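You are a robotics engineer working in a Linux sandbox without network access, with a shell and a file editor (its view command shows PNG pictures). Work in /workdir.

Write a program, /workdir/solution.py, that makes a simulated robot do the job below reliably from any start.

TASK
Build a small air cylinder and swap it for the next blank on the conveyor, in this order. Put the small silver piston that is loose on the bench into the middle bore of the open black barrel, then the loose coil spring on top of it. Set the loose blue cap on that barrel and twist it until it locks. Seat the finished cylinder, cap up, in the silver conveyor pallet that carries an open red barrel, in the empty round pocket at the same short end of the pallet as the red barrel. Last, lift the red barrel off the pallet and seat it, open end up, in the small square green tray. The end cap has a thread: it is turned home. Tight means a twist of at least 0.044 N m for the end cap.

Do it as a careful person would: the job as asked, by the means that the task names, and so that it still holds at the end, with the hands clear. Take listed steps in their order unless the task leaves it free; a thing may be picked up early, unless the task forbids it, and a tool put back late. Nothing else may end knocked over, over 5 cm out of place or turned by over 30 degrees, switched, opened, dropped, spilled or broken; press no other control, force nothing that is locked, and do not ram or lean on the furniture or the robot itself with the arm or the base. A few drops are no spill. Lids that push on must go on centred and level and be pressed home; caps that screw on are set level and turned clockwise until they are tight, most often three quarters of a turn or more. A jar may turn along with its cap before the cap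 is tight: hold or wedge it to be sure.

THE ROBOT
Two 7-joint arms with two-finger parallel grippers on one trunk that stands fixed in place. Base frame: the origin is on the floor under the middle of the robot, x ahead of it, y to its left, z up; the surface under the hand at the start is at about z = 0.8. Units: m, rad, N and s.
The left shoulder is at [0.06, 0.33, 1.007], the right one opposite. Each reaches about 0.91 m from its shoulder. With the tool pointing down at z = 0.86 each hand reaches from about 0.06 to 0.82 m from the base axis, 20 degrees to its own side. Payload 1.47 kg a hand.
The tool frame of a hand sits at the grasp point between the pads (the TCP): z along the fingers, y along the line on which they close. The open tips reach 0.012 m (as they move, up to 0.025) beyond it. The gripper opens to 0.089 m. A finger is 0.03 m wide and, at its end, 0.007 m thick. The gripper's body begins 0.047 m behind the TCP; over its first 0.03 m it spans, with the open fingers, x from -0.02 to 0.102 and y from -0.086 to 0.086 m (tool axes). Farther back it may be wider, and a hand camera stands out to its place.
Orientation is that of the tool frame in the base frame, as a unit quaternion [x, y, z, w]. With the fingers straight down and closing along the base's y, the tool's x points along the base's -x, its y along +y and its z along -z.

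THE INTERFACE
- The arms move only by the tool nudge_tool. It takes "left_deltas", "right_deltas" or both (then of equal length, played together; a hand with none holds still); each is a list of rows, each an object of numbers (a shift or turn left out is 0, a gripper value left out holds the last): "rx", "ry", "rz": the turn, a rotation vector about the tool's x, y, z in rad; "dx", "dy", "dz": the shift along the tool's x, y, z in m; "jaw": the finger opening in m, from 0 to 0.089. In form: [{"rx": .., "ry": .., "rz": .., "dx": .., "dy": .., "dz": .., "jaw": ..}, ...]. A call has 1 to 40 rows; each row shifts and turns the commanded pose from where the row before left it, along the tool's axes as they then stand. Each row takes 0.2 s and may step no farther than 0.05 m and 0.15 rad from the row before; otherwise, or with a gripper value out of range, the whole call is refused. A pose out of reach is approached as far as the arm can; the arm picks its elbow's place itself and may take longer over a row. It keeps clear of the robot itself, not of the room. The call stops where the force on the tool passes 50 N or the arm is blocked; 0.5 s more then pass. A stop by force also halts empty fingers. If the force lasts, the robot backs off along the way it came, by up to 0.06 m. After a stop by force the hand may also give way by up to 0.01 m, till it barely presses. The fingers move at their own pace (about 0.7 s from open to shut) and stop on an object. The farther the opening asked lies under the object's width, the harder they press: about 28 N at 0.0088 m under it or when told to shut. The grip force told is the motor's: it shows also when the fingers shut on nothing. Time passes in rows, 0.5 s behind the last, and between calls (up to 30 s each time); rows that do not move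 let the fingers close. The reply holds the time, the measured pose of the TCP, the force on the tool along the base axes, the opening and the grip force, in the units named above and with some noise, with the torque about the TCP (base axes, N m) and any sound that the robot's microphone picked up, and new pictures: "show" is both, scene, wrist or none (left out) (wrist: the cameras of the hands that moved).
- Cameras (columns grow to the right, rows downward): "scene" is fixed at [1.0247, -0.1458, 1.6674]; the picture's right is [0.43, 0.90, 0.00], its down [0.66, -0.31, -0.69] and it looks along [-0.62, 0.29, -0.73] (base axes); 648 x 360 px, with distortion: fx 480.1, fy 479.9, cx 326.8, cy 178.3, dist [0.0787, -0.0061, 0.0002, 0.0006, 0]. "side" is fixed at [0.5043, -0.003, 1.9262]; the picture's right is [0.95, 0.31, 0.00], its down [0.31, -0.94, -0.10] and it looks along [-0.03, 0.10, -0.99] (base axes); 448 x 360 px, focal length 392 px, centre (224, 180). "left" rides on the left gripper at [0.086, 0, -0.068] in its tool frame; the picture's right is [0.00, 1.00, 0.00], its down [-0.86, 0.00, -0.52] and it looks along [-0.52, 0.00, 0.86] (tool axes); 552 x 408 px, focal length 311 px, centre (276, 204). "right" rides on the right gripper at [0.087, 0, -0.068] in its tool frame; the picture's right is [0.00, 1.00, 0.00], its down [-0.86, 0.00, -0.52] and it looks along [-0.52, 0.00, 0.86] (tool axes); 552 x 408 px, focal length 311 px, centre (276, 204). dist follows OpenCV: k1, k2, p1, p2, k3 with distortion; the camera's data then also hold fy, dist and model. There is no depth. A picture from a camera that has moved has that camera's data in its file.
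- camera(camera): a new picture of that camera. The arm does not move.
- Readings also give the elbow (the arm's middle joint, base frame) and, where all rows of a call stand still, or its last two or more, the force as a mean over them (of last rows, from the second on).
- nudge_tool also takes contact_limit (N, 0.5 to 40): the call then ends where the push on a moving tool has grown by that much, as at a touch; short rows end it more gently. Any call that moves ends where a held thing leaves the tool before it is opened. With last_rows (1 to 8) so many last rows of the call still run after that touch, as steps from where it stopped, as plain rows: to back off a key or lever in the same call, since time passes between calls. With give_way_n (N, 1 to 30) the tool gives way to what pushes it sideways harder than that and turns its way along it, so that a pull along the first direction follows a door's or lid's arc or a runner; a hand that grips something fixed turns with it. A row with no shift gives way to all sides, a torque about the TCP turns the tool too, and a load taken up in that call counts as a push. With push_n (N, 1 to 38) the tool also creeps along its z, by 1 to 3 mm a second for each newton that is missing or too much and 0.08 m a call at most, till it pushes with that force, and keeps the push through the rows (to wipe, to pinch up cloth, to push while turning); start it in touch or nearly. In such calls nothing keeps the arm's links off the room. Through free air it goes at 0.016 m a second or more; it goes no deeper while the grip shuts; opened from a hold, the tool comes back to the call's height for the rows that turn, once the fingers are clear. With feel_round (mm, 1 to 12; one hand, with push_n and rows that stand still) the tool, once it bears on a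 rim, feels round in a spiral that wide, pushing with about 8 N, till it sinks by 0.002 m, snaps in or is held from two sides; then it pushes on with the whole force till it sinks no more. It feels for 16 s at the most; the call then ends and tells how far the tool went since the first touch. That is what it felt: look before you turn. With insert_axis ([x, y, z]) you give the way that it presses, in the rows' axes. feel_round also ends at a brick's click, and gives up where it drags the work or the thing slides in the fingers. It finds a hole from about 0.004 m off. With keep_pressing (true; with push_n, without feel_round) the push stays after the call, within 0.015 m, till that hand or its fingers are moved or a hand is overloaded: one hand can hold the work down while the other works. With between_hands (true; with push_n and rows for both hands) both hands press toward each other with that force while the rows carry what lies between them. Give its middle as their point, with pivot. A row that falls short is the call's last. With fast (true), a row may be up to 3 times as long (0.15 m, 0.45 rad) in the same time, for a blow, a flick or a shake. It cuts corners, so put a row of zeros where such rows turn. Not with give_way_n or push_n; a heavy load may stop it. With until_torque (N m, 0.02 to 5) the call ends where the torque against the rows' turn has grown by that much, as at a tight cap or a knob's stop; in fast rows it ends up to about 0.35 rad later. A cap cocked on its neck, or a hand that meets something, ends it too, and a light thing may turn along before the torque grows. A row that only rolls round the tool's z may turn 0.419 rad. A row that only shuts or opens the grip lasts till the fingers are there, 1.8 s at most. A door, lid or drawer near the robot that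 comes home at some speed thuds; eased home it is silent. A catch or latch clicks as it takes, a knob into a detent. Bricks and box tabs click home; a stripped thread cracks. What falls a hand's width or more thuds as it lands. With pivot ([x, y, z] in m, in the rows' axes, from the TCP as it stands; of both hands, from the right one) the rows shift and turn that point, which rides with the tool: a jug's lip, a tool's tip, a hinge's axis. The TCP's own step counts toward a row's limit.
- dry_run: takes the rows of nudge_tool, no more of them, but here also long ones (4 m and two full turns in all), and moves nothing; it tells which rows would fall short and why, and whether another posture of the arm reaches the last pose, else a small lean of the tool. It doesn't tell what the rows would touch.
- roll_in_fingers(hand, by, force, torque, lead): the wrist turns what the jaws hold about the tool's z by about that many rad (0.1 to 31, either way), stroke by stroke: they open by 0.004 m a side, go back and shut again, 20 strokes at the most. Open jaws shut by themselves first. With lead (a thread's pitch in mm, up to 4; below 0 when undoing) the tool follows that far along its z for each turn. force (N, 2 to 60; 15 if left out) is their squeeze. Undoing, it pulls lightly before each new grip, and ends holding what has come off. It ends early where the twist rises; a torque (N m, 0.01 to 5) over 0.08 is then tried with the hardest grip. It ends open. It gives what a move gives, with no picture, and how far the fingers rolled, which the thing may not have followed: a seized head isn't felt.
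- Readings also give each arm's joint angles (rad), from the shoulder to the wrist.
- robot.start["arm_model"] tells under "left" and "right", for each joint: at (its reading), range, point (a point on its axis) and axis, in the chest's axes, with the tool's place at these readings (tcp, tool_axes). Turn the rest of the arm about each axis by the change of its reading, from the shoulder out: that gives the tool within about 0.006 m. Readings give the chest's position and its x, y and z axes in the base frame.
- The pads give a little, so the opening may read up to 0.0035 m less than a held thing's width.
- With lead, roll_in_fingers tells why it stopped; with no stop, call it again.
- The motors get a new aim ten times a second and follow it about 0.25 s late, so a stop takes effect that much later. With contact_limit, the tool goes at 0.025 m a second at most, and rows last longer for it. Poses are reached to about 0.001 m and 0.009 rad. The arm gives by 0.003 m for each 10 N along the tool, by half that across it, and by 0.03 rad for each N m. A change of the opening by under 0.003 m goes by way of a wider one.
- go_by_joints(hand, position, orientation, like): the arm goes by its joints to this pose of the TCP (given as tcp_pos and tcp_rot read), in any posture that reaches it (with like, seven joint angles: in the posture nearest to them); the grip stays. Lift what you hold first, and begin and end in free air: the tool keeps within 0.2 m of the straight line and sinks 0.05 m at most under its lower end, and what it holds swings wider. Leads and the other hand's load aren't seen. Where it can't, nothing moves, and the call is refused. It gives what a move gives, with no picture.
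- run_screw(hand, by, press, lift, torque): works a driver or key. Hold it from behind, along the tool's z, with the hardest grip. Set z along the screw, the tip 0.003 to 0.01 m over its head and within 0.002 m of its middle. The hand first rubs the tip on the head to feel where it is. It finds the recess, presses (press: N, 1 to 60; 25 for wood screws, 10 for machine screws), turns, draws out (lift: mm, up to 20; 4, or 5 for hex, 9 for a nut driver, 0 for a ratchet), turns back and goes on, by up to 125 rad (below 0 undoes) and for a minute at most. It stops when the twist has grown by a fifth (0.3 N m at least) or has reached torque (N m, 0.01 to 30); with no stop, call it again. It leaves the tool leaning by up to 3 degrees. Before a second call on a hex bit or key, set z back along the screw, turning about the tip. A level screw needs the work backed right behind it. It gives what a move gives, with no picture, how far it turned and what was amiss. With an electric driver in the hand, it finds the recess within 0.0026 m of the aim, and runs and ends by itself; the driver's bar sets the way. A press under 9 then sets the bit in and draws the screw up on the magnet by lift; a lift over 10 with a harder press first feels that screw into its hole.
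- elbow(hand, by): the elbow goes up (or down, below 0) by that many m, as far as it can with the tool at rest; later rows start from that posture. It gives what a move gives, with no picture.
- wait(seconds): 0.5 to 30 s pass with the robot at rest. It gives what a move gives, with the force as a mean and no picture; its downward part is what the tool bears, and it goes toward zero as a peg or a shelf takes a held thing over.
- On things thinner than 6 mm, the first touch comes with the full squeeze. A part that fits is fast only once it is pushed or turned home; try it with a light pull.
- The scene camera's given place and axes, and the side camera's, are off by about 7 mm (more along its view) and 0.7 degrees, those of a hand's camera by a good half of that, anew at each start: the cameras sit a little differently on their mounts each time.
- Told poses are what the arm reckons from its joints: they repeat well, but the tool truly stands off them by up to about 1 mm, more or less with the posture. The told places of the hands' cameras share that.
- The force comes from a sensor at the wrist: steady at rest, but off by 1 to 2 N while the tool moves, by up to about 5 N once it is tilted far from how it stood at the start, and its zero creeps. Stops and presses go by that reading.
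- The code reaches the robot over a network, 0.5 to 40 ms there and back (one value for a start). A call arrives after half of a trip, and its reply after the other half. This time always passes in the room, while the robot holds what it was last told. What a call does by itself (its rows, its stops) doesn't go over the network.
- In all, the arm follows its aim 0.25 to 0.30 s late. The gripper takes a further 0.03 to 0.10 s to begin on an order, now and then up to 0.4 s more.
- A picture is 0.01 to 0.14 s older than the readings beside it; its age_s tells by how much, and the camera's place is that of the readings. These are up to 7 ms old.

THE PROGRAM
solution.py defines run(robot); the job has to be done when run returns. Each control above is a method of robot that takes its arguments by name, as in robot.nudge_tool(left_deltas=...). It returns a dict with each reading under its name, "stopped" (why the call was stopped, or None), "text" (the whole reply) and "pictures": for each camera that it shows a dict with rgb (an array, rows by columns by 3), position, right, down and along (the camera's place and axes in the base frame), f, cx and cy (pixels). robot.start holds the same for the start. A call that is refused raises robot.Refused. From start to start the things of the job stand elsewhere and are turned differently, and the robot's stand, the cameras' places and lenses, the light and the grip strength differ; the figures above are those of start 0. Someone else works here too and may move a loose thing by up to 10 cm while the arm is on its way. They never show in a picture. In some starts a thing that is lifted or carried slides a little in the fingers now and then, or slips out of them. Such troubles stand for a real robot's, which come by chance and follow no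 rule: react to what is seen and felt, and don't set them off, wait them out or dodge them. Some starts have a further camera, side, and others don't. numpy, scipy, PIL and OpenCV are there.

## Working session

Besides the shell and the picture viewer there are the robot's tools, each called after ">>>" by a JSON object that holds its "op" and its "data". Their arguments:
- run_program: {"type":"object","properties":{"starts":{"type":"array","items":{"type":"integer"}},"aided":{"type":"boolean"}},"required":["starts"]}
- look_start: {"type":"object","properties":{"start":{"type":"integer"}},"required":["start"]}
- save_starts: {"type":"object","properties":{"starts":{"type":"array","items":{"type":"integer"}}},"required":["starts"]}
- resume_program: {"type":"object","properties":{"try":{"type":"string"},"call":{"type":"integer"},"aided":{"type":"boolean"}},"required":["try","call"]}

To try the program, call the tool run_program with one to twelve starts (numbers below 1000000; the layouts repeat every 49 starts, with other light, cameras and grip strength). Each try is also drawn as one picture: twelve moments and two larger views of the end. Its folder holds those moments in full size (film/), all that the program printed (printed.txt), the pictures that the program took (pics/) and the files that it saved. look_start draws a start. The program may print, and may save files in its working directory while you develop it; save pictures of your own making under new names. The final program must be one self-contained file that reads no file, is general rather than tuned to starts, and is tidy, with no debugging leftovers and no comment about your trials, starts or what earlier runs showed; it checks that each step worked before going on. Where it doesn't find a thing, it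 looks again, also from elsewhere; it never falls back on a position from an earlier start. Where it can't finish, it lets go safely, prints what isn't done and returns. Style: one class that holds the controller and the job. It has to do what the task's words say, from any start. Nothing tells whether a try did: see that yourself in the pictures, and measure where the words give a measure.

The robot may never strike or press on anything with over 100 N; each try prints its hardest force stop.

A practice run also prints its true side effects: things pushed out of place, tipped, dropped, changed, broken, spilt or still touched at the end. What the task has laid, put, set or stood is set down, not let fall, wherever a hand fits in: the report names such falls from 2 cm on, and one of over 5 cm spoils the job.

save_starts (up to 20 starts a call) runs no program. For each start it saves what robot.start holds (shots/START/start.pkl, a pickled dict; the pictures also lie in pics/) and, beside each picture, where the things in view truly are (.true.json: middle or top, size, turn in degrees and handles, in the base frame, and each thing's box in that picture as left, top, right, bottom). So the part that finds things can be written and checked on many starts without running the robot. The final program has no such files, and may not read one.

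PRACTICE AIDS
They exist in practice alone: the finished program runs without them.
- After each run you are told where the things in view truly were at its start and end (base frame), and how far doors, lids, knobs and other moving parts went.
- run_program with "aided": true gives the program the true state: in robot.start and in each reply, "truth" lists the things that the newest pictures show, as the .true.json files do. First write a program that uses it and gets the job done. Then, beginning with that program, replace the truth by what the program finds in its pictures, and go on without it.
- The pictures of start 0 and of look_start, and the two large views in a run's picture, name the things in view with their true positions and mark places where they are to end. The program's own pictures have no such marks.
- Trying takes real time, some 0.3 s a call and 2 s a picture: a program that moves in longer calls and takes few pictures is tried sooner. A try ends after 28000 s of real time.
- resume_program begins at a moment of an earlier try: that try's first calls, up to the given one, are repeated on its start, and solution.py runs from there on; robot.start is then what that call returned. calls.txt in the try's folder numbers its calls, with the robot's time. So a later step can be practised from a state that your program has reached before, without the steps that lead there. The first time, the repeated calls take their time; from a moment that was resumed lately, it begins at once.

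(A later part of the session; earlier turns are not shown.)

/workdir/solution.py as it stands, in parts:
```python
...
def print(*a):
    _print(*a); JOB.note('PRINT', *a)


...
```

>>> {"op": "run_program", "data": {"starts": [4,8,11,14,17], "aided": true}}

```text
start 4: the program ran to its end; ended at 230 s after 155 calls; force stops 0; side effects: none; picture: runs/022_start4/film.png
truly, at the start (base frame, m): small piston middle [0.259, -0.201, 0.811], turned 147.0 degrees; barrel black top [0.498, -0.182, 0.802], turned -115.0 degrees; coil spring middle [0.319, -0.31, 0.808], turned 136.0 degrees; narrow-bore barrel middle [0.498, -0.182, 0.812], turned -78.0 degrees; pallet 07 front left pocket top [0.711, 0.274, 0.965], turned -90.0 degrees; wide-bore barrel middle [0.711, 0.208, 0.977], turned -80.0 degrees; green sample tray top [0.571, -0.031, 0.804], turned -177.0 degrees; end cap middle [0.347, -0.2, 0.804], turned -90.0 degrees; relay module middle [0.517, -0.125, 0.821], turned -78.0 degrees; green sample tray middle [0.571, -0.031, 0.805], turned -177.0 degrees
truly, at the end (base frame, m): small piston middle [0.365, -0.224, 0.806], turned -145.0 degrees; barrel black top [0.498, -0.182, 0.802], turned -115.0 degrees; coil spring middle [0.466, -0.44, 0.808], turned -95.0 degrees; narrow-bore barrel middle [0.498, -0.182, 0.812], turned -78.0 degrees; pallet 07 front left pocket top [0.711, 0.274, 0.965], turned -90.0 degrees; wide-bore barrel middle [0.711, 0.208, 0.977], turned -80.0 degrees; green sample tray top [0.571, -0.031, 0.804], turned -177.0 degrees; end cap middle [0.348, -0.198, 0.804], turned -89.0 degrees; relay module middle [0.517, -0.125, 0.821], turned -78.0 degrees; belt start button middle [0.555, -0.445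, 0.854], slid to -0.0 (shut 0.0, open 0.003); breaker box door middle [0.261, -0.083, 0.65], turned to 0.0 degrees (shut 0.0, open 100.0); green sample tray middle [0.571, -0.031, 0.805], turned -177.0 degrees
truly, parts that move: left data plug front screw turns from 0 (shut) to 720 (open) degrees: 0 at the start, 0 to 0 on the way, 0 at the end; left data plug back screw turns from 0 (shut) to 720 (open) degrees: 0 at the start, 0 to 0 on the way, 0 at the end; right data plug front screw turns from 0 (shut) to 720 (open) degrees: 0 at the start, 0 to 0 on the way, 0 at the end; belt start button slides from 0 (shut) to 3 (open) mm: -0 at the start, -0 to -0 on the way, -0 at the end; main switch turns from 0 (shut) to 90 (open) degrees: 90 at the start, 90 to 90 on the way, 90 at the end; belt stop button slides from 0 (shut) to 3 (open) mm: -0 at the start, -0 to -0 on the way, -0 at the end; right data plug back screw turns from 0 (shut) to 720 (open) degrees: 0 at the start, 0 to 0 on the way, 0 at the end; circuit breaker turns from 0 (shut) to 50 (open) degrees: 50 at the start, 50 to 50 on the way, 50 at the end
Trouble the piston is not where it was seen
Trouble the spring slipped out of the fingers
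Trouble the piston slipped out of the fingers

start 8: the program ran to its end; ended at 221 s after 160 calls; force stops 0; side effects: spring ready is still touched; picture: runs/022_start8/film.png
truly, at the start (base frame, m): small piston middle [0.306, -0.026, 0.811], turned -151.0 degrees; barrel black top [0.454, -0.137, 0.802], turned 110.0 degrees; coil spring middle [0.369, -0.075, 0.808], turned -102.0 degrees; narrow-bore barrel middle [0.454, -0.137, 0.812], turned 147.0 degrees; pallet 07 front left pocket top [0.711, 0.274, 0.965], turned -90.0 degrees; wide-bore barrel middle [0.711, 0.208, 0.977], turned -80.0 degrees; green sample tray top [0.544, -0.07, 0.804], turned 129.0 degrees
truly, at the end (base frame, m): small piston middle [0.305, -0.02, 0.811], turned -153.0 degrees; barrel black top [0.454, -0.137, 0.802], turned 110.0 degrees; coil spring middle [0.079, -0.096, 0.748], turned -143.0 degrees; narrow-bore barrel middle [0.454, -0.137, 0.812], turned 147.0 degrees; pallet 07 front left pocket top [0.711, 0.274, 0.965], turned -90.0 degrees; wide-bore barrel middle [0.711, 0.208, 0.977], turned -80.0 degrees; green sample tray top [0.544, -0.07, 0.804], turned 129.0 degrees; circuit breaker middle [0.272, -0.08, 0.655], turned to 50.0 degrees (shut 0.0, open 50.0); breaker box door middle [0.261, -0.083, 0.65], turned to 0.0 degrees (shut 0.0, open 100.0); green sample tray middle [0.544, -0.07, 0.805], turned 129.0 degrees; end cap middle [0.475, -0.2, 0.804], turned -89.0 degrees; relay module middle [0.645, -0.125, 0.821], turned -78.0 degrees; left data plug middle [0.714, 0.011, 0.856], turned -90.0 degrees
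truly, parts that move: belt start button slides from 0 (shut) to 3 (open) mm: -0 at the start, -0 to -0 on the way, -0 at the end; right data plug front screw turns from 0 (shut) to 720 (open) degrees: 0 at the start, 0 to 0 on the way, 0 at the end; breaker box door turns from 0 (shut) to 100 (open) degrees: 0 at the start, 0 to 0 on the way, 0 at the end; left data plug front screw turns from 0 (shut) to 720 (open) degrees: 0 at the start, 0 to 0 on the way, 0 at the end; main switch turns from 0 (shut) to 90 (open) degrees: 90 at the start, 90 to 90 on the way, 90 at the end; belt stop button slides from 0 (shut) to 3 (open) mm: -0 at the start, -0 to -0 on the way, -0 at the end; cap feed button slides from 0 (shut) to 3 (open) mm: -0 at the start, -0 to -0 on the way, -0 at the end; spring slide slides from 0 (shut) to 68 (open) mm: 0 at the start, 0 to 0 on the way, 0 at the end
Trouble the spring slipped out of the fingers

start 11: the program ran to its end; ended at 233 s after 168 calls; force stops 0; side effects: none; picture: runs/022_start11/film.png
truly, at the start (base frame, m): small piston middle [0.423, -0.032, 0.811], turned 38.0 degrees; barrel black top [0.343, -0.153, 0.802], turned -163.0 degrees; coil spring middle [0.427, -0.348, 0.808], turned -71.0 degrees; narrow-bore barrel middle [0.343, -0.153, 0.812], turned -126.0 degrees; pallet 07 front left pocket top [0.711, 0.224, 0.965], turned -90.0 degrees; wide-bore barrel middle [0.711, 0.158, 0.977], turned -80.0 degrees; green sample tray top [0.535, -0.093, 0.804], turned -177.0 degrees; end cap middle [0.465, -0.25, 0.804], turned -90.0 degrees; green sample tray middle [0.535, -0.093, 0.805], turned -177.0 degrees
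truly, at the end (base frame, m): small piston middle [0.424, -0.032, 0.811], turned 39.0 degrees; barrel black top [0.343, -0.153, 0.802], turned -163.0 degrees; coil spring middle [0.427, -0.348, 0.808], turned -71.0 degrees; narrow-bore barrel middle [0.343, -0.153, 0.812], turned -126.0 degrees; pallet 07 front left pocket top [0.711, 0.224, 0.965], turned -90.0 degrees; wide-bore barrel middle [0.711, 0.158, 0.977], turned -80.0 degrees; green sample tray top [0.535, -0.093, 0.804], turned -177.0 degrees; green sample tray middle [0.535, -0.093, 0.805], turned -177.0 degrees; end cap middle [0.466, -0.25, 0.804], turned -90.0 degrees; relay module middle [0.635, -0.175, 0.821], turned -78.0 degrees; breaker box door middle [0.261, -0.133, 0.65], turned to 0.0 degrees (shut 0.0, open 100.0); left data plug middle [0.714, -0.039, 0.856], turned -90.0 degrees; left data cable middle [0.76, -0.042, 0.651]; workpiece pallet middle [0.767, 0.191, 0.951], turned -90.0 degrees
truly, parts that move: breaker box door turns from 0 (shut) to 100 (open) degrees: 0 at the start, 0 to 0 on the way, 0 at the end; belt start button slides from 0 (shut) to 3 (open) mm: -0 at the start, -0 to -0 on the way, -0 at the end; right data plug front screw turns from 0 (shut) to 720 (open) degrees: 0 at the start, 0 to 0 on the way, 0 at the end; main switch turns from 0 (shut) to 90 (open) degrees: 90 at the start, 90 to 90 on the way, 90 at the end; spring slide slides from 0 (shut) to 68 (open) mm: 0 at the start, 0 to 0 on the way, 0 at the end

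start 14: the program ran to its end; ended at 148 s after 111 calls; force stops 0; side effects: none; picture: runs/022_start14/film.png
truly, at the start (base frame, m): small piston middle [0.4, -0.29, 0.811], turned 85.0 degrees; barrel black top [0.399, -0.141, 0.802], turned 54.0 degrees; coil spring middle [0.331, -0.286, 0.808], turned 9.0 degrees; narrow-bore barrel middle [0.399, -0.141, 0.812], turned 91.0 degrees; pallet 07 front left pocket top [0.711, 0.274, 0.965], turned -90.0 degrees; wide-bore barrel middle [0.711, 0.208, 0.977], turned -80.0 degrees; green sample tray top [0.544, 0.043, 0.804], turned -173.0 degrees; end cap middle [0.333, -0.2, 0.804], turned -90.0 degrees; relay module middle [0.503, -0.125, 0.821], turned -78.0 degrees
truly, at the end (base frame, m): small piston middle [0.489, -0.296, 0.811], turned 94.0 degrees; barrel black top [0.399, -0.141, 0.802], turned 54.0 degrees; coil spring middle [0.33, -0.285, 0.808], turned 10.0 degrees; narrow-bore barrel middle [0.399, -0.141, 0.812], turned 91.0 degrees; pallet 07 front left pocket top [0.711, 0.274, 0.965], turned -90.0 degrees; wide-bore barrel middle [0.711, 0.208, 0.977], turned -80.0 degrees; green sample tray top [0.544, 0.043, 0.804], turned -173.0 degrees; end cap middle [0.436, -0.161, 0.804], turned -96.0 degrees; relay module middle [0.503, -0.125, 0.821], turned -78.0 degrees; green sample tray middle [0.544, 0.043, 0.805], turned -173.0 degrees; belt start button middle [0.555, -0.445, 0.854], slid to -0.0 (shut 0.0, open 0.003); breaker box door middle [0.261, -0.083, 0.65], turned to 0.0 degrees (shut 0.0, open 100.0); right data plug front screw middle [0.703, -0.345, 0.864], turned to 0.0 degrees (shut 0.0, open 720.0); left data plug middle [0.714, 0.011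, 0.856], turned -90.0 degrees; main switch middle [0.622, -0.453, 0.861], turned to 90.0 degrees (shut 0.0, open 90.0); right data plug middle [0.727, -0.345, 0.856], turned -90.0 degrees
truly, parts that move: breaker box door turns from 0 (shut) to 100 (open) degrees: 0 at the start, 0 to 0 on the way, 0 at the end; belt start button slides from 0 (shut) to 3 (open) mm: -0 at the start, -0 to -0 on the way, -0 at the end; left data plug front screw turns from 0 (shut) to 720 (open) degrees: 0 at the start, 0 to 0 on the way, 0 at the end; right data plug front screw turns from 0 (shut) to 720 (open) degrees: 0 at the start, 0 to 0 on the way, 0 at the end; main switch turns from 0 (shut) to 90 (open) degrees: 90 at the start, 90 to 90 on the way, 90 at the end; right data plug back screw turns from 0 (shut) to 720 (open) degrees: 0 at the start, 0 to 0 on the way, 0 at the end; belt stop button slides from 0 (shut) to 3 (open) mm: -0 at the start, -0 to -0 on the way, -0 at the end; cap feed button slides from 0 (shut) to 3 (open) mm: -0 at the start, -0 to -0 on the way, -0 at the end
Trouble the piston is not where it was seen
Trouble the cap slipped out of the fingers

start 17: the program ran to its end; ended at 240 s after 168 calls; force stops 0; side effects: none; picture: runs/022_start17/film.png
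truly, at the start (base frame, m): small piston middle [0.258, -0.13, 0.811], turned -31.0 degrees; barrel black top [0.31, 0.006, 0.802], turned 62.0 degrees; coil spring middle [0.486, -0.313, 0.808], turned 99.0 degrees; narrow-bore barrel middle [0.31, 0.006, 0.812], turned 99.0 degrees; pallet 07 front left pocket top [0.711, 0.274, 0.965], turned -90.0 degrees; wide-bore barrel middle [0.711, 0.208, 0.977], turned -80.0 degrees; green sample tray top [0.506, -0.187, 0.804], turned -47.0 degrees
truly, at the end (base frame, m): small piston middle [0.258, -0.128, 0.811], turned -37.0 degrees; barrel black top [0.31, 0.006, 0.802], turned 62.0 degrees; coil spring middle [0.488, -0.313, 0.808], turned 100.0 degrees; narrow-bore barrel middle [0.31, 0.006, 0.812], turned 99.0 degrees; pallet 07 front left pocket top [0.711, 0.274, 0.965], turned -90.0 degrees; wide-bore barrel middle [0.711, 0.208, 0.977], turned -80.0 degrees; green sample tray top [0.506, -0.187, 0.804], turned -47.0 degrees; end cap middle [0.431, -0.172, 0.804], turned -81.0 degrees; circuit breaker middle [0.272, -0.08, 0.655], turned to 50.0 degrees (shut 0.0, open 50.0); breaker box door middle [0.261, -0.083, 0.65], turned to 0.0 degrees (shut 0.0, open 100.0); green sample tray middle [0.506, -0.187, 0.805], turned -47.0 degrees; relay module middle [0.6, -0.096, 0.821], turned -78.0 degrees; belt start button middle [0.555, -0.445, 0.854], slid to -0.0 (shut 0.0, open 0.003)
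truly, parts that move: breaker box door turns from 0 (shut) to 100 (open) degrees: 0 at the start, 0 to 0 on the way, 0 at the end; circuit breaker turns from 0 (shut) to 50 (open) degrees: 50 at the start, 50 to 50 on the way, 50 at the end; left data plug front screw turns from 0 (shut) to 720 (open) degrees: 0 at the start, 0 to 0 on the way, 0 at the end; belt start button slides from 0 (shut) to 3 (open) mm: -0 at the start, -0 to -0 on the way, -0 at the end; belt stop button slides from 0 (shut) to 3 (open) mm: -0 at the start, -0 to -0 on the way, -0 at the end; main switch turns from 0 (shut) to 90 (open) degrees: 90 at the start, 90 to 90 on the way, 90 at the end; right data plug front screw turns from 0 (shut) to 720 (open) degrees: 0 at the start, 0 to 0 on the way, 0 at the end
```

```bash
cd /workdir && for s in 4 8 11 14 17; do echo "== $s"; grep "slid\|PICKED\|PRINT\|LIES\|Error" runs/022_start$s/say.txt | sed 's/  */ /g; s/look [0-9]* run call [0-9]* slid//; s/ call .* jaw//; s/size.*yaw//; s/foot_top.*//' | tr '\n' '|'; echo; done
```

```text
== 4
 30.0 PRINT Trouble the piston is not where it was seen| 31.4 LIES {'name': 'small piston', 'centre': [0.292, -0.252, 0.811], '': 142.0, 'tilt': 0, '| 49.6 PICKED spring 0.0151 27.9 | 53.4 look 14 run<<module><_run_code call 40 slid [-0.3 -1.2 0.6] 1| 55.0 look 15 run<<module><_run_code call 42 slid [-0.7 -0.2 0.7] 0| 80.0 PICKED cap 0.04 27.9 | 83.3 look 17 run<<module><_run_code call 61 slid [-0. -0.4 1.1] 0| 85.0 look 18 run<<module><_run_code call 63 slid [ 0. -0.5 1. ] 0| 114.2 PICKED piston 0.0076 27.7 | 119.1 look 22 run<<module><_run_code call 83 slid [-0.1 -1.2 0.6] 0| 121.9 look 23 run<<module><_run_code call 86 slid [-0.8 -1.3 -0.1] 1| 149.8 PICKED cap 0.04 25.6 | 153.2 look 25 run<<module><_run_code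 call 105 slid [ 0.3 -0.7 1.2] 0| 154.8 look 26 run<<module><_run_code call 107 slid [-0.1 -0.4 0.5] 0| 182.2 PICKED spring 0.0151 25.9 | 186.2 look 30 run<<module><_run_code call 127 slid [-1.1 0.3 -0.2] 0| 187.8 look 31 run<<module><_run_code call 129 slid [ 0. -0.3 -0.3] 0| 190.3 PRINT Trouble the spring slipped out of the fingers| 193.3 LIES {'name': 'coil spring', 'centre': [0.466, -0.44, 0.808], '': -95.0, 'tilt': 90, '| 214.1 PICKED piston 0.0076 27.9 | 218.9 look 36 run<<module><_run_code call 149 slid [-0.6 -1. 0.1] 0| 220.5 look 37 run<<module><_run_code call 151 slid [-1.2 -0.9 0.6] 0| 223.8 PRINT Trouble the piston slipped out of the fingers| 229.6 LIES {'name': 'small piston', 'centre': [0.365, -0.224, 0.806], '': -145.0, 'tilt': 102, '|
== 8
 33.7 PICKED piston 0.008 28.0 | 37.4 look 9 run<<module><_run_code call 28 slid [ 0.4 0.4 -0.6] 0| 39.2 look 10 run<<module><_run_code call 30 slid [ 0.5 -0.3 -0.5] 0| 66.5 PICKED spring 0.0151 27.1 | 69.6 look 14 run<<module><_run_code call 50 slid [-0.1 -0.1 -0.1] 0| 71.2 look 15 run<<module><_run_code call 52 slid [ 0. 0.6 -0.1] 0| 96.6 PICKED cap 0.0396 26.9 | 98.7 look 17 run<<module><_run_code call 72 slid [ 0.4 -0.2 -0.3] 0| 100.3 look 18 run<<module><_run_code call 74 slid [ 0.6 -0.3 -0.1] 0| 126.1 PICKED piston 0.008 27.9 | 129.8 look 22 run<<module><_run_code call 95 slid [ 1.3 0.1 -0.1] 0| 131.4 look 23 run<<module><_run_code call 97 slid [0.7 0.2 0.3] 0| 156.6 PICKED cap 0.0393 27.6 | 158.7 look 25 run<<module><_run_code call 116 slid [-0.1 -0. 0.5] 0| 160.3 look 26 run<<module><_run_code call 118 slid [ 1. -0.3 0.5] 0| 184.9 PRINT Trouble the spring slipped out of the fingers| 187.8 LIES {'name': 'coil spring', 'centre': [0.079, -0.096, 0.748], '': -143.0, 'tilt': 179, '| 204.9 PICKED piston 0.0077 28.0 |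 208.6 look 34 run<<module><_run_code call 153 slid [0.7 0.4 2.3] 0| 210.2 look 35 run<<module><_run_code call 155 slid [0.7 0. 2.1] 0|
== 11
 33.3 PICKED piston 0.0081 21.2 | 36.4 look 9 run<<module><_run_code call 28 slid [ 0.7 0.2 -0.2] 0| 38.0 look 10 run<<module><_run_code call 30 slid [0.4 0.4 0.9] 0| 66.0 PICKED spring 0.0151 21.8 | 69.1 look 14 run<<module><_run_code call 51 slid [ 0.8 0.7 -0.4] 0| 70.7 look 15 run<<module><_run_code call 53 slid [ 0.8 0.3 -0.2] 0| 95.4 PICKED cap 0.0395 19.4 | 98.1 look 17 run<<module><_run_code call 72 slid [ 0.3 0. -0.2] 0| 99.7 look 18 run<<module><_run_code call 74 slid [ 1. 0. -0.4] 0| 125.3 PICKED piston 0.0081 22.1 | 128.4 look 22 run<<module><_run_code call 94 slid [ 0.5 0.1 -0.2] 0| 130.1 look 23 run<<module><_run_code call 96 slid [ 0.3 0. -0.4] 0| 154.9 PICKED cap 0.0393 21.6 | 158.8 look 25 run<<module><_run_code call 116 slid [ 0.4 0.4 -0.3] 0| 160.4 look 26 run<<module><_run_code call 118 slid [0.1 0.3 0. ] 0| 186.8 PICKED spring 0.0151 21.8 | 189.9 look 30 run<<module><_run_code call 138 slid [1.2 0.5 0. ] 1| 191.5 look 31 run<<module><_run_code call 140 slid [ 0.6 0.6 -0.2] 0| 218.2 PICKED piston 0.0081 21.5 | 221.3 look 35 run<<module><_run_code call 161 slid [ 0.4 -0.1 0.1] 0| 223.1 look 36 run<<module><_run_code call 163 slid [0.7 0.6 0.3] 0|
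== 14
 37.1 PRINT Trouble the piston is not where it was seen| 38.5 LIES {'name': 'small piston', 'centre': [0.489, -0.296, 0.811], '': 94.0, 'tilt': 0, '| 56.0 PICKED spring 0.0151 27.7 | 59.1 look 14 run<<module><_run_code call 46 slid [ 0.4 -0.3 -0.3] 0| 60.7 look 15 run<<module><_run_code call 48 slid [ 0.5 -0.5 -0.3] 0| 84.8 PICKED cap 0.0401 28.2 | 87.5 look 17 run<<module><_run_code call 67 slid [ 0.9 -0.3 0.1] 0| 89.1 look 18 run<<module><_run_code call 69 slid [ 0.6 -0.1 0.4] 0| 116.1 PICKED piston 0.0079 27.5 | 119.0 look 22 run<<module><_run_code call 90 slid [ 0.2 -0.7 0.6] 0| 120.6 look 23 run<<module><_run_code call 92 slid [ 0.4 0.3 -0.1] 0| 144.6 PICKED cap 0.0401 25.7 | 147.5 PRINT Trouble the cap slipped out of the fingers| raise RuntimeError(f'the {name} slipped out of the fingers')|RuntimeError: the cap slipped out of the fingers| raise RuntimeError('the hand was stopped on its way')|RuntimeError: the hand was stopped on its way|
== 17
 33.1 PICKED piston 0.008 20.3 | 36.2 look 9 run<<module><_run_code call 28 slid [ 1.2 0.1 -0.5] 3| 37.8 look 10 run<<module><_run_code call 30 slid [ 1.3 0.3 -0.9] 3| 64.5 PICKED spring 0.015 19.0 | 69.0 look 14 run<<module><_run_code call 50 slid [ 1.1 0.4 -0. ] 0| 70.6 look 15 run<<module><_run_code call 52 slid [ 0.8 -0.5 0.3] 0| 96.2 PICKED cap 0.0399 20.1 | 99.7 look 17 run<<module><_run_code call 71 slid [0.8 0.5 0. ] 0| 101.3 look 18 run<<module><_run_code call 73 slid [ 0.9 0.2 -0.4] 0| 127.1 PICKED piston 0.008 20.1 | 130.2 look 22 run<<module><_run_code call 93 slid [1.3 0.3 0.2] 0| 131.8 look 23 run<<module><_run_code call 95 slid [ 1.1 0.3 -0.8] 0| 156.2 PICKED cap 0.0399 19.9 | 159.5 look 25 run<<module><_run_code call 114 slid [ 1. 0.4 -0.8] 0| 161.1 look 26 run<<module><_run_code call 116 slid [ 1. -0.1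 -1. ] 0| 189.4 PICKED spring 0.015 20.0 | 195.1 look 30 run<<module><_run_code call 138 slid [ 0.3 0.1 -0.5] 0| 196.7 look 31 run<<module><_run_code call 140 slid [ 0.7 -0.1 0.1] 0| 224.9 PICKED piston 0.008 19.9 | 228.0 look 35 run<<module><_run_code call 161 slid [ 1. -0.4 -0.2] 1| 229.6 look 36 run<<module><_run_code call 163 slid [ 1.3 -0.2 0.3] 0|
```

```bash
cd /workdir && awk '$2>176 && $2<189' runs/022_start8/calls.txt | tr '\n' '|'; grep -n "^ 18[0-9]" runs/022_start8/say.txt | cut -c1-250; awk '$2>172 && $2<192' runs/022_start4/calls.txt | tr '\n' '|';  grep -n "^ 1[89][0-9]" runs/022_start4/say.txt | grep "STOP\|\['" | cut -c1-250;  grep -n "\['" runs/021_start{4,8,11,14,17}/say.txt | cut -c1-200
```

```text
129 176.9 s nudge_tool|130 177.0 s camera|131 178.7 s nudge_tool|132 179.9 s nudge_tool|133 182.2 s nudge_tool|134 183.8 s nudge_tool|135 184.9 s nudge_tool|136 186.5 s nudge_tool|137 187.8 s nudge_tool|138 187.8 s camera|52: 184.9 PRINT Trouble the spring slipped out of the fingers
53: 184.9    overview of [ 0.3693 -0.0748  0.8   ] 60
54: 187.8 msg call 137 right [0.3178, -0.0557, 1.0697] F [0.1, 0.0, 0.1] jaw 0.0887 0.1 
55: 187.8     ['heard: thud']
56: 187.8 look 30 overview<run<<module> call 138
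57: 187.8 LIES {'name': 'coil spring', 'centre': [0.079, -0.096, 0.748], 'size': [0.015, 0.015, 0.016], 'yaw': -143.0, 'tilt': 179, 'foot_top_z': [0.74, 0.756]}
116 172.6 s nudge_tool|117 172.6 s camera|118 174.0 s nudge_tool|119 174.0 s camera|120 175.9 s nudge_tool|121 177.1 s nudge_tool|122 179.5 s nudge_tool|123 181.1 s nudge_tool|124 182.2 s nudge_tool|125 183.2 s nudge_tool|126 186.2 s nudge_tool|127 186.2 s camera|128 187.8 s nudge_tool|129 187.8 s camera|130 190.3 s nudge_tool|131 191.9 s nudge_tool|58: 190.3 STOP call 130 right [0.3371, -0.3007, 0.8773] F [-0.3, -0.5, 0.1] jaw 0.0047 0.0 stopped in row 9 (right hand): the held thing left the tool; the commanded pose is now the measured one
```

```bash
cd /workdir && cat > dev/e11.py <<'E'
JAW = 0.0043
def run(robot):
    out=open('say.txt','w'); S={'dx':0.0}
    def st(tag,r):
        print(tag,r['time_s'],r['right_tcp_pos'],r['right_ft_force'],r['right_opening'],r['right_grasp_force'],r['stopped'],[l for l in r['text'].split('\n') if not l.startswith(('left','right','time','chest','stopped'))],[(t['centre'],t['tilt']) for t in r.get('truth',[]) if 'coil' in t['name']],file=out,flush=True)
    st('grip',robot.nudge_tool(right_deltas=[{'jaw':JAW}]+[S]*3))
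    st('lift',robot.nudge_tool(right_deltas=[{'dz':-0.01}]*3,show='both'))
    for i in range(3):
        st('wait',robot.nudge_tool(right_deltas=[S],show='both'))
E
cp dev/e11.py solution.py
```

```text
(no output)
```

>>> {"op": "resume_program", "data": {"try": "022_start8", "call": 133, "aided": true}}

```text
start 8: the program ran to its end; ended at 187 s after 5 calls; force stops 0; side effects: spring ready is still touched; picture: runs/023_start8/film.png
truly, at the start (base frame, m): small piston middle [0.306, -0.026, 0.811], turned -151.0 degrees; barrel black top [0.454, -0.137, 0.802], turned 110.0 degrees; coil spring middle [0.369, -0.075, 0.808], turned -102.0 degrees; narrow-bore barrel middle [0.454, -0.137, 0.812], turned 147.0 degrees; pallet 07 front left pocket top [0.711, 0.274, 0.965], turned -90.0 degrees; wide-bore barrel middle [0.711, 0.208, 0.977], turned -80.0 degrees; green sample tray top [0.544, -0.07, 0.804], turned 129.0 degrees
truly, at the end (base frame, m): small piston middle [0.306, -0.025, 0.811], turned -151.0 degrees; barrel black top [0.454, -0.137, 0.802], turned 110.0 degrees; coil spring middle [0.37, -0.075, 0.838], turned -102.0 degrees; narrow-bore barrel middle [0.454, -0.137, 0.812], turned 147.0 degrees; pallet 07 front left pocket top [0.711, 0.274, 0.965], turned -90.0 degrees; wide-bore barrel middle [0.711, 0.208, 0.977], turned -80.0 degrees; green sample tray top [0.544, -0.07, 0.804], turned 129.0 degrees; end cap middle [0.475, -0.2, 0.804], turned -89.0 degrees; green sample tray middle [0.544, -0.07, 0.805], turned 129.0 degrees; relay module middle [0.645, -0.125, 0.821], turned -78.0 degrees; left data plug middle [0.714, 0.011, 0.856], turned -90.0 degrees; right data plug front screw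 middle [0.703, -0.345, 0.864], turned to 0.0 degrees (shut 0.0, open 720.0); right data plug middle [0.727, -0.345, 0.856], turned -90.0 degrees; left data cable middle [0.76, 0.008, 0.651]
truly, parts that move: belt start button slides from 0 (shut) to 3 (open) mm: -0 at the start, -0 to -0 on the way, -0 at the end; right data plug front screw turns from 0 (shut) to 720 (open) degrees: 0 at the start, 0 to 0 on the way, 0 at the end; breaker box door turns from 0 (shut) to 100 (open) degrees: 0 at the start, 0 to 0 on the way, 0 at the end; main switch turns from 0 (shut) to 90 (open) degrees: 90 at the start, 90 to 90 on the way, 90 at the end; belt stop button slides from 0 (shut) to 3 (open) mm: -0 at the start, -0 to -0 on the way, -0 at the end; cap feed button slides from 0 (shut) to 3 (open) mm: -0 at the start, -0 to -0 on the way, -0 at the end
```

```bash
cd /workdir && cat runs/023_start8/say.txt | cut -c1-260; sed -i 's/^JAW = .*/JAW = 0.0123/' dev/e11.py; cp dev/e11.py solution.py
```

```text
grip 183.8 [0.3697, -0.0745, 0.8265] [-0.1, 0.1, 0.1] 0.0151 27.3 None [] [([0.37, -0.074, 0.808], 0)]
lift 184.9 [0.3694, -0.0746, 0.857] [0.0, -0.3, 0.0] 0.0151 0.1 None [] [([0.37, -0.075, 0.839], 0)]
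wait 185.7 [0.3693, -0.0748, 0.8565] [-0.2, -0.3, 0.0] 0.0151 27.1 None [] [([0.37, -0.075, 0.838], 0)]
wait 186.5 [0.3693, -0.0748, 0.8566] [0.2, -0.3, 0.0] 0.0151 27.3 None [] [([0.37, -0.075, 0.838], 0)]
wait 187.3 [0.3694, -0.0748, 0.8566] [0.0, -0.4, 0.1] 0.0151 27.0 None [] [([0.37, -0.075, 0.838], 0)]
```

>>> {"op": "resume_program", "data": {"try": "022_start8", "call": 133, "aided": true}}

```text
start 8: the program ran to its end; ended at 187 s after 5 calls; force stops 0; side effects: spring ready is still touched; picture: runs/024_start8/film.png
truly, at the start (base frame, m): small piston middle [0.306, -0.026, 0.811], turned -151.0 degrees; barrel black top [0.454, -0.137, 0.802], turned 110.0 degrees; coil spring middle [0.369, -0.075, 0.808], turned -102.0 degrees; narrow-bore barrel middle [0.454, -0.137, 0.812], turned 147.0 degrees; pallet 07 front left pocket top [0.711, 0.274, 0.965], turned -90.0 degrees; wide-bore barrel middle [0.711, 0.208, 0.977], turned -80.0 degrees; green sample tray top [0.544, -0.07, 0.804], turned 129.0 degrees
truly, at the end (base frame, m): small piston middle [0.306, -0.025, 0.811], turned -151.0 degrees; barrel black top [0.454, -0.137, 0.802], turned 110.0 degrees; coil spring middle [0.369, -0.075, 0.838], turned -102.0 degrees; narrow-bore barrel middle [0.454, -0.137, 0.812], turned 147.0 degrees; pallet 07 front left pocket top [0.711, 0.274, 0.965], turned -90.0 degrees; wide-bore barrel middle [0.711, 0.208, 0.977], turned -80.0 degrees; green sample tray top [0.544, -0.07, 0.804], turned 129.0 degrees; end cap middle [0.475, -0.2, 0.804], turned -89.0 degrees; green sample tray middle [0.544, -0.07, 0.805], turned 129.0 degrees; relay module middle [0.645, -0.125, 0.821], turned -78.0 degrees;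 left data plug middle [0.714, 0.011, 0.856], turned -90.0 degrees; left data cable middle [0.76, 0.008, 0.651]
```

```bash
cd /workdir && cat runs/024_start8/say.txt | cut -c1-260
```

```text
grip 183.8 [0.3697, -0.0745, 0.8265] [-0.1, -0.1, 0.2] 0.0151 7.1 None [] [([0.37, -0.074, 0.808], 0)]
lift 184.9 [0.3691, -0.0749, 0.8567] [0.0, -0.3, 0.2] 0.0151 6.8 None [] [([0.369, -0.075, 0.838], 0)]
wait 185.7 [0.3691, -0.0749, 0.8565] [-0.1, -0.2, 0.2] 0.0151 6.9 None [] [([0.369, -0.075, 0.838], 0)]
wait 186.5 [0.3691, -0.075, 0.8565] [0.0, -0.3, 0.0] 0.0151 7.3 None [] [([0.369, -0.075, 0.838], 0)]
wait 187.3 [0.3691, -0.075, 0.8565] [0.0, -0.6, 0.2] 0.0151 6.5 None [] [([0.369, -0.075, 0.838], 0)]
```

```bash
cd /workdir && sed -n 15,42p runs/021_start10/say.txt | grep -v " look " | cut -c1-150; echo; sed -n 30,200p runs/021_start14/say.txt | grep -v " look \|located" | grep -B4 -A6 -m1 "out of reach" | cut -c1-150; grep -c go_by runs/021_start14/calls.txt;  echo; sed -n 137,150p runs/021_start17/say.txt | cut -c1-150
```

```text
  34.4 mount [-2.3 -2.9 -0.7  2.   1.8  0.4] [0.4425 0.0612 0.8   ] 0.9357
  41.9    located piston None [('piston', 0.26), ('spring', 0.48)]
  41.9 PRINT Trouble: that is the spring, not the piston.
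  43.2    overview of [0.5013 0.1377 0.8   ] 150
  50.0    overview of [0.433  0.1954 0.8   ] 60
  53.8    overview of [0.3501 0.2409 0.8   ] 150
  57.3    overview of [0.35 0.   0.8 ] 60
  60.6    overview of [ 0.4259 -0.0568  0.8   ] 60
  62.4    overview of [0.5713 0.4614 0.8   ] 60
  71.6    overview of [0.6382 0.4983 0.8   ] 150
  76.4    overview of [0.55 0.   0.8 ] 60
  82.5    overview of [ 0.5059 -0.2036  0.8   ] 150
  84.0 PRINT Trouble: a pose is out of reach.
  87.6    overview of [ 0.5059 -0.2036  0.8   ] 150
  92.6    overview of [0.4387 0.3152 0.8   ] 60

 111.9    overview of [ 0.3319 -0.1768  0.8   ] 60
 115.2    overview of [ 0.2572 -0.2455  0.8   ] 60
 117.0    overview of [ 0.55 -0.3   0.8 ] 60
 121.0    overview of [0.2199 0.2922 0.8   ] 60
 125.0 PRINT Trouble: a pose is out of reach.
 134.2    in bore False -0.4485
 134.2    overview of [0.2199 0.2922 0.8   ] 60
 140.6 PRINT Trouble: a pose is out of reach.
 148.3    in bore False -0.436
 148.3    overview of [0.2199 0.2922 0.8   ] 60
 155.6 PRINT Trouble: a pose is out of reach.
6

 303.9 PRINT Trouble: the cap slipped out of the fingers.
 304.9    overview of [ 0.35 -0.3   0.8 ] 60
 310.4 look 45 overview<search<use_hand_for call 243
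 310.4    overview of [ 0.55 -0.3   0.8 ] 60
 312.7 look 46 overview<search<use_hand_for call 245
 312.7    overview of [ 0.7244 -0.6956  0.8   ] 150
 318.1 look 47 overview<search<use_hand_for call 248
 318.1    overview of [ 0.7034 -0.6558  0.8   ] 60
 321.7 look 48 overview<search<use_hand_for call 250
 321.7    found cap [ 0.7096 -0.6658  0.8   ] off [  4.6 -14.8] tilt 0
 321.7 PRINT Trouble: no hand reaches that far.
 321.7 PRINT Trouble: no hand reaches that far.
 321.7 PRINT Trouble: no hand reaches that far.
 321.7 PRINT Trouble: no hand reaches that far.
```

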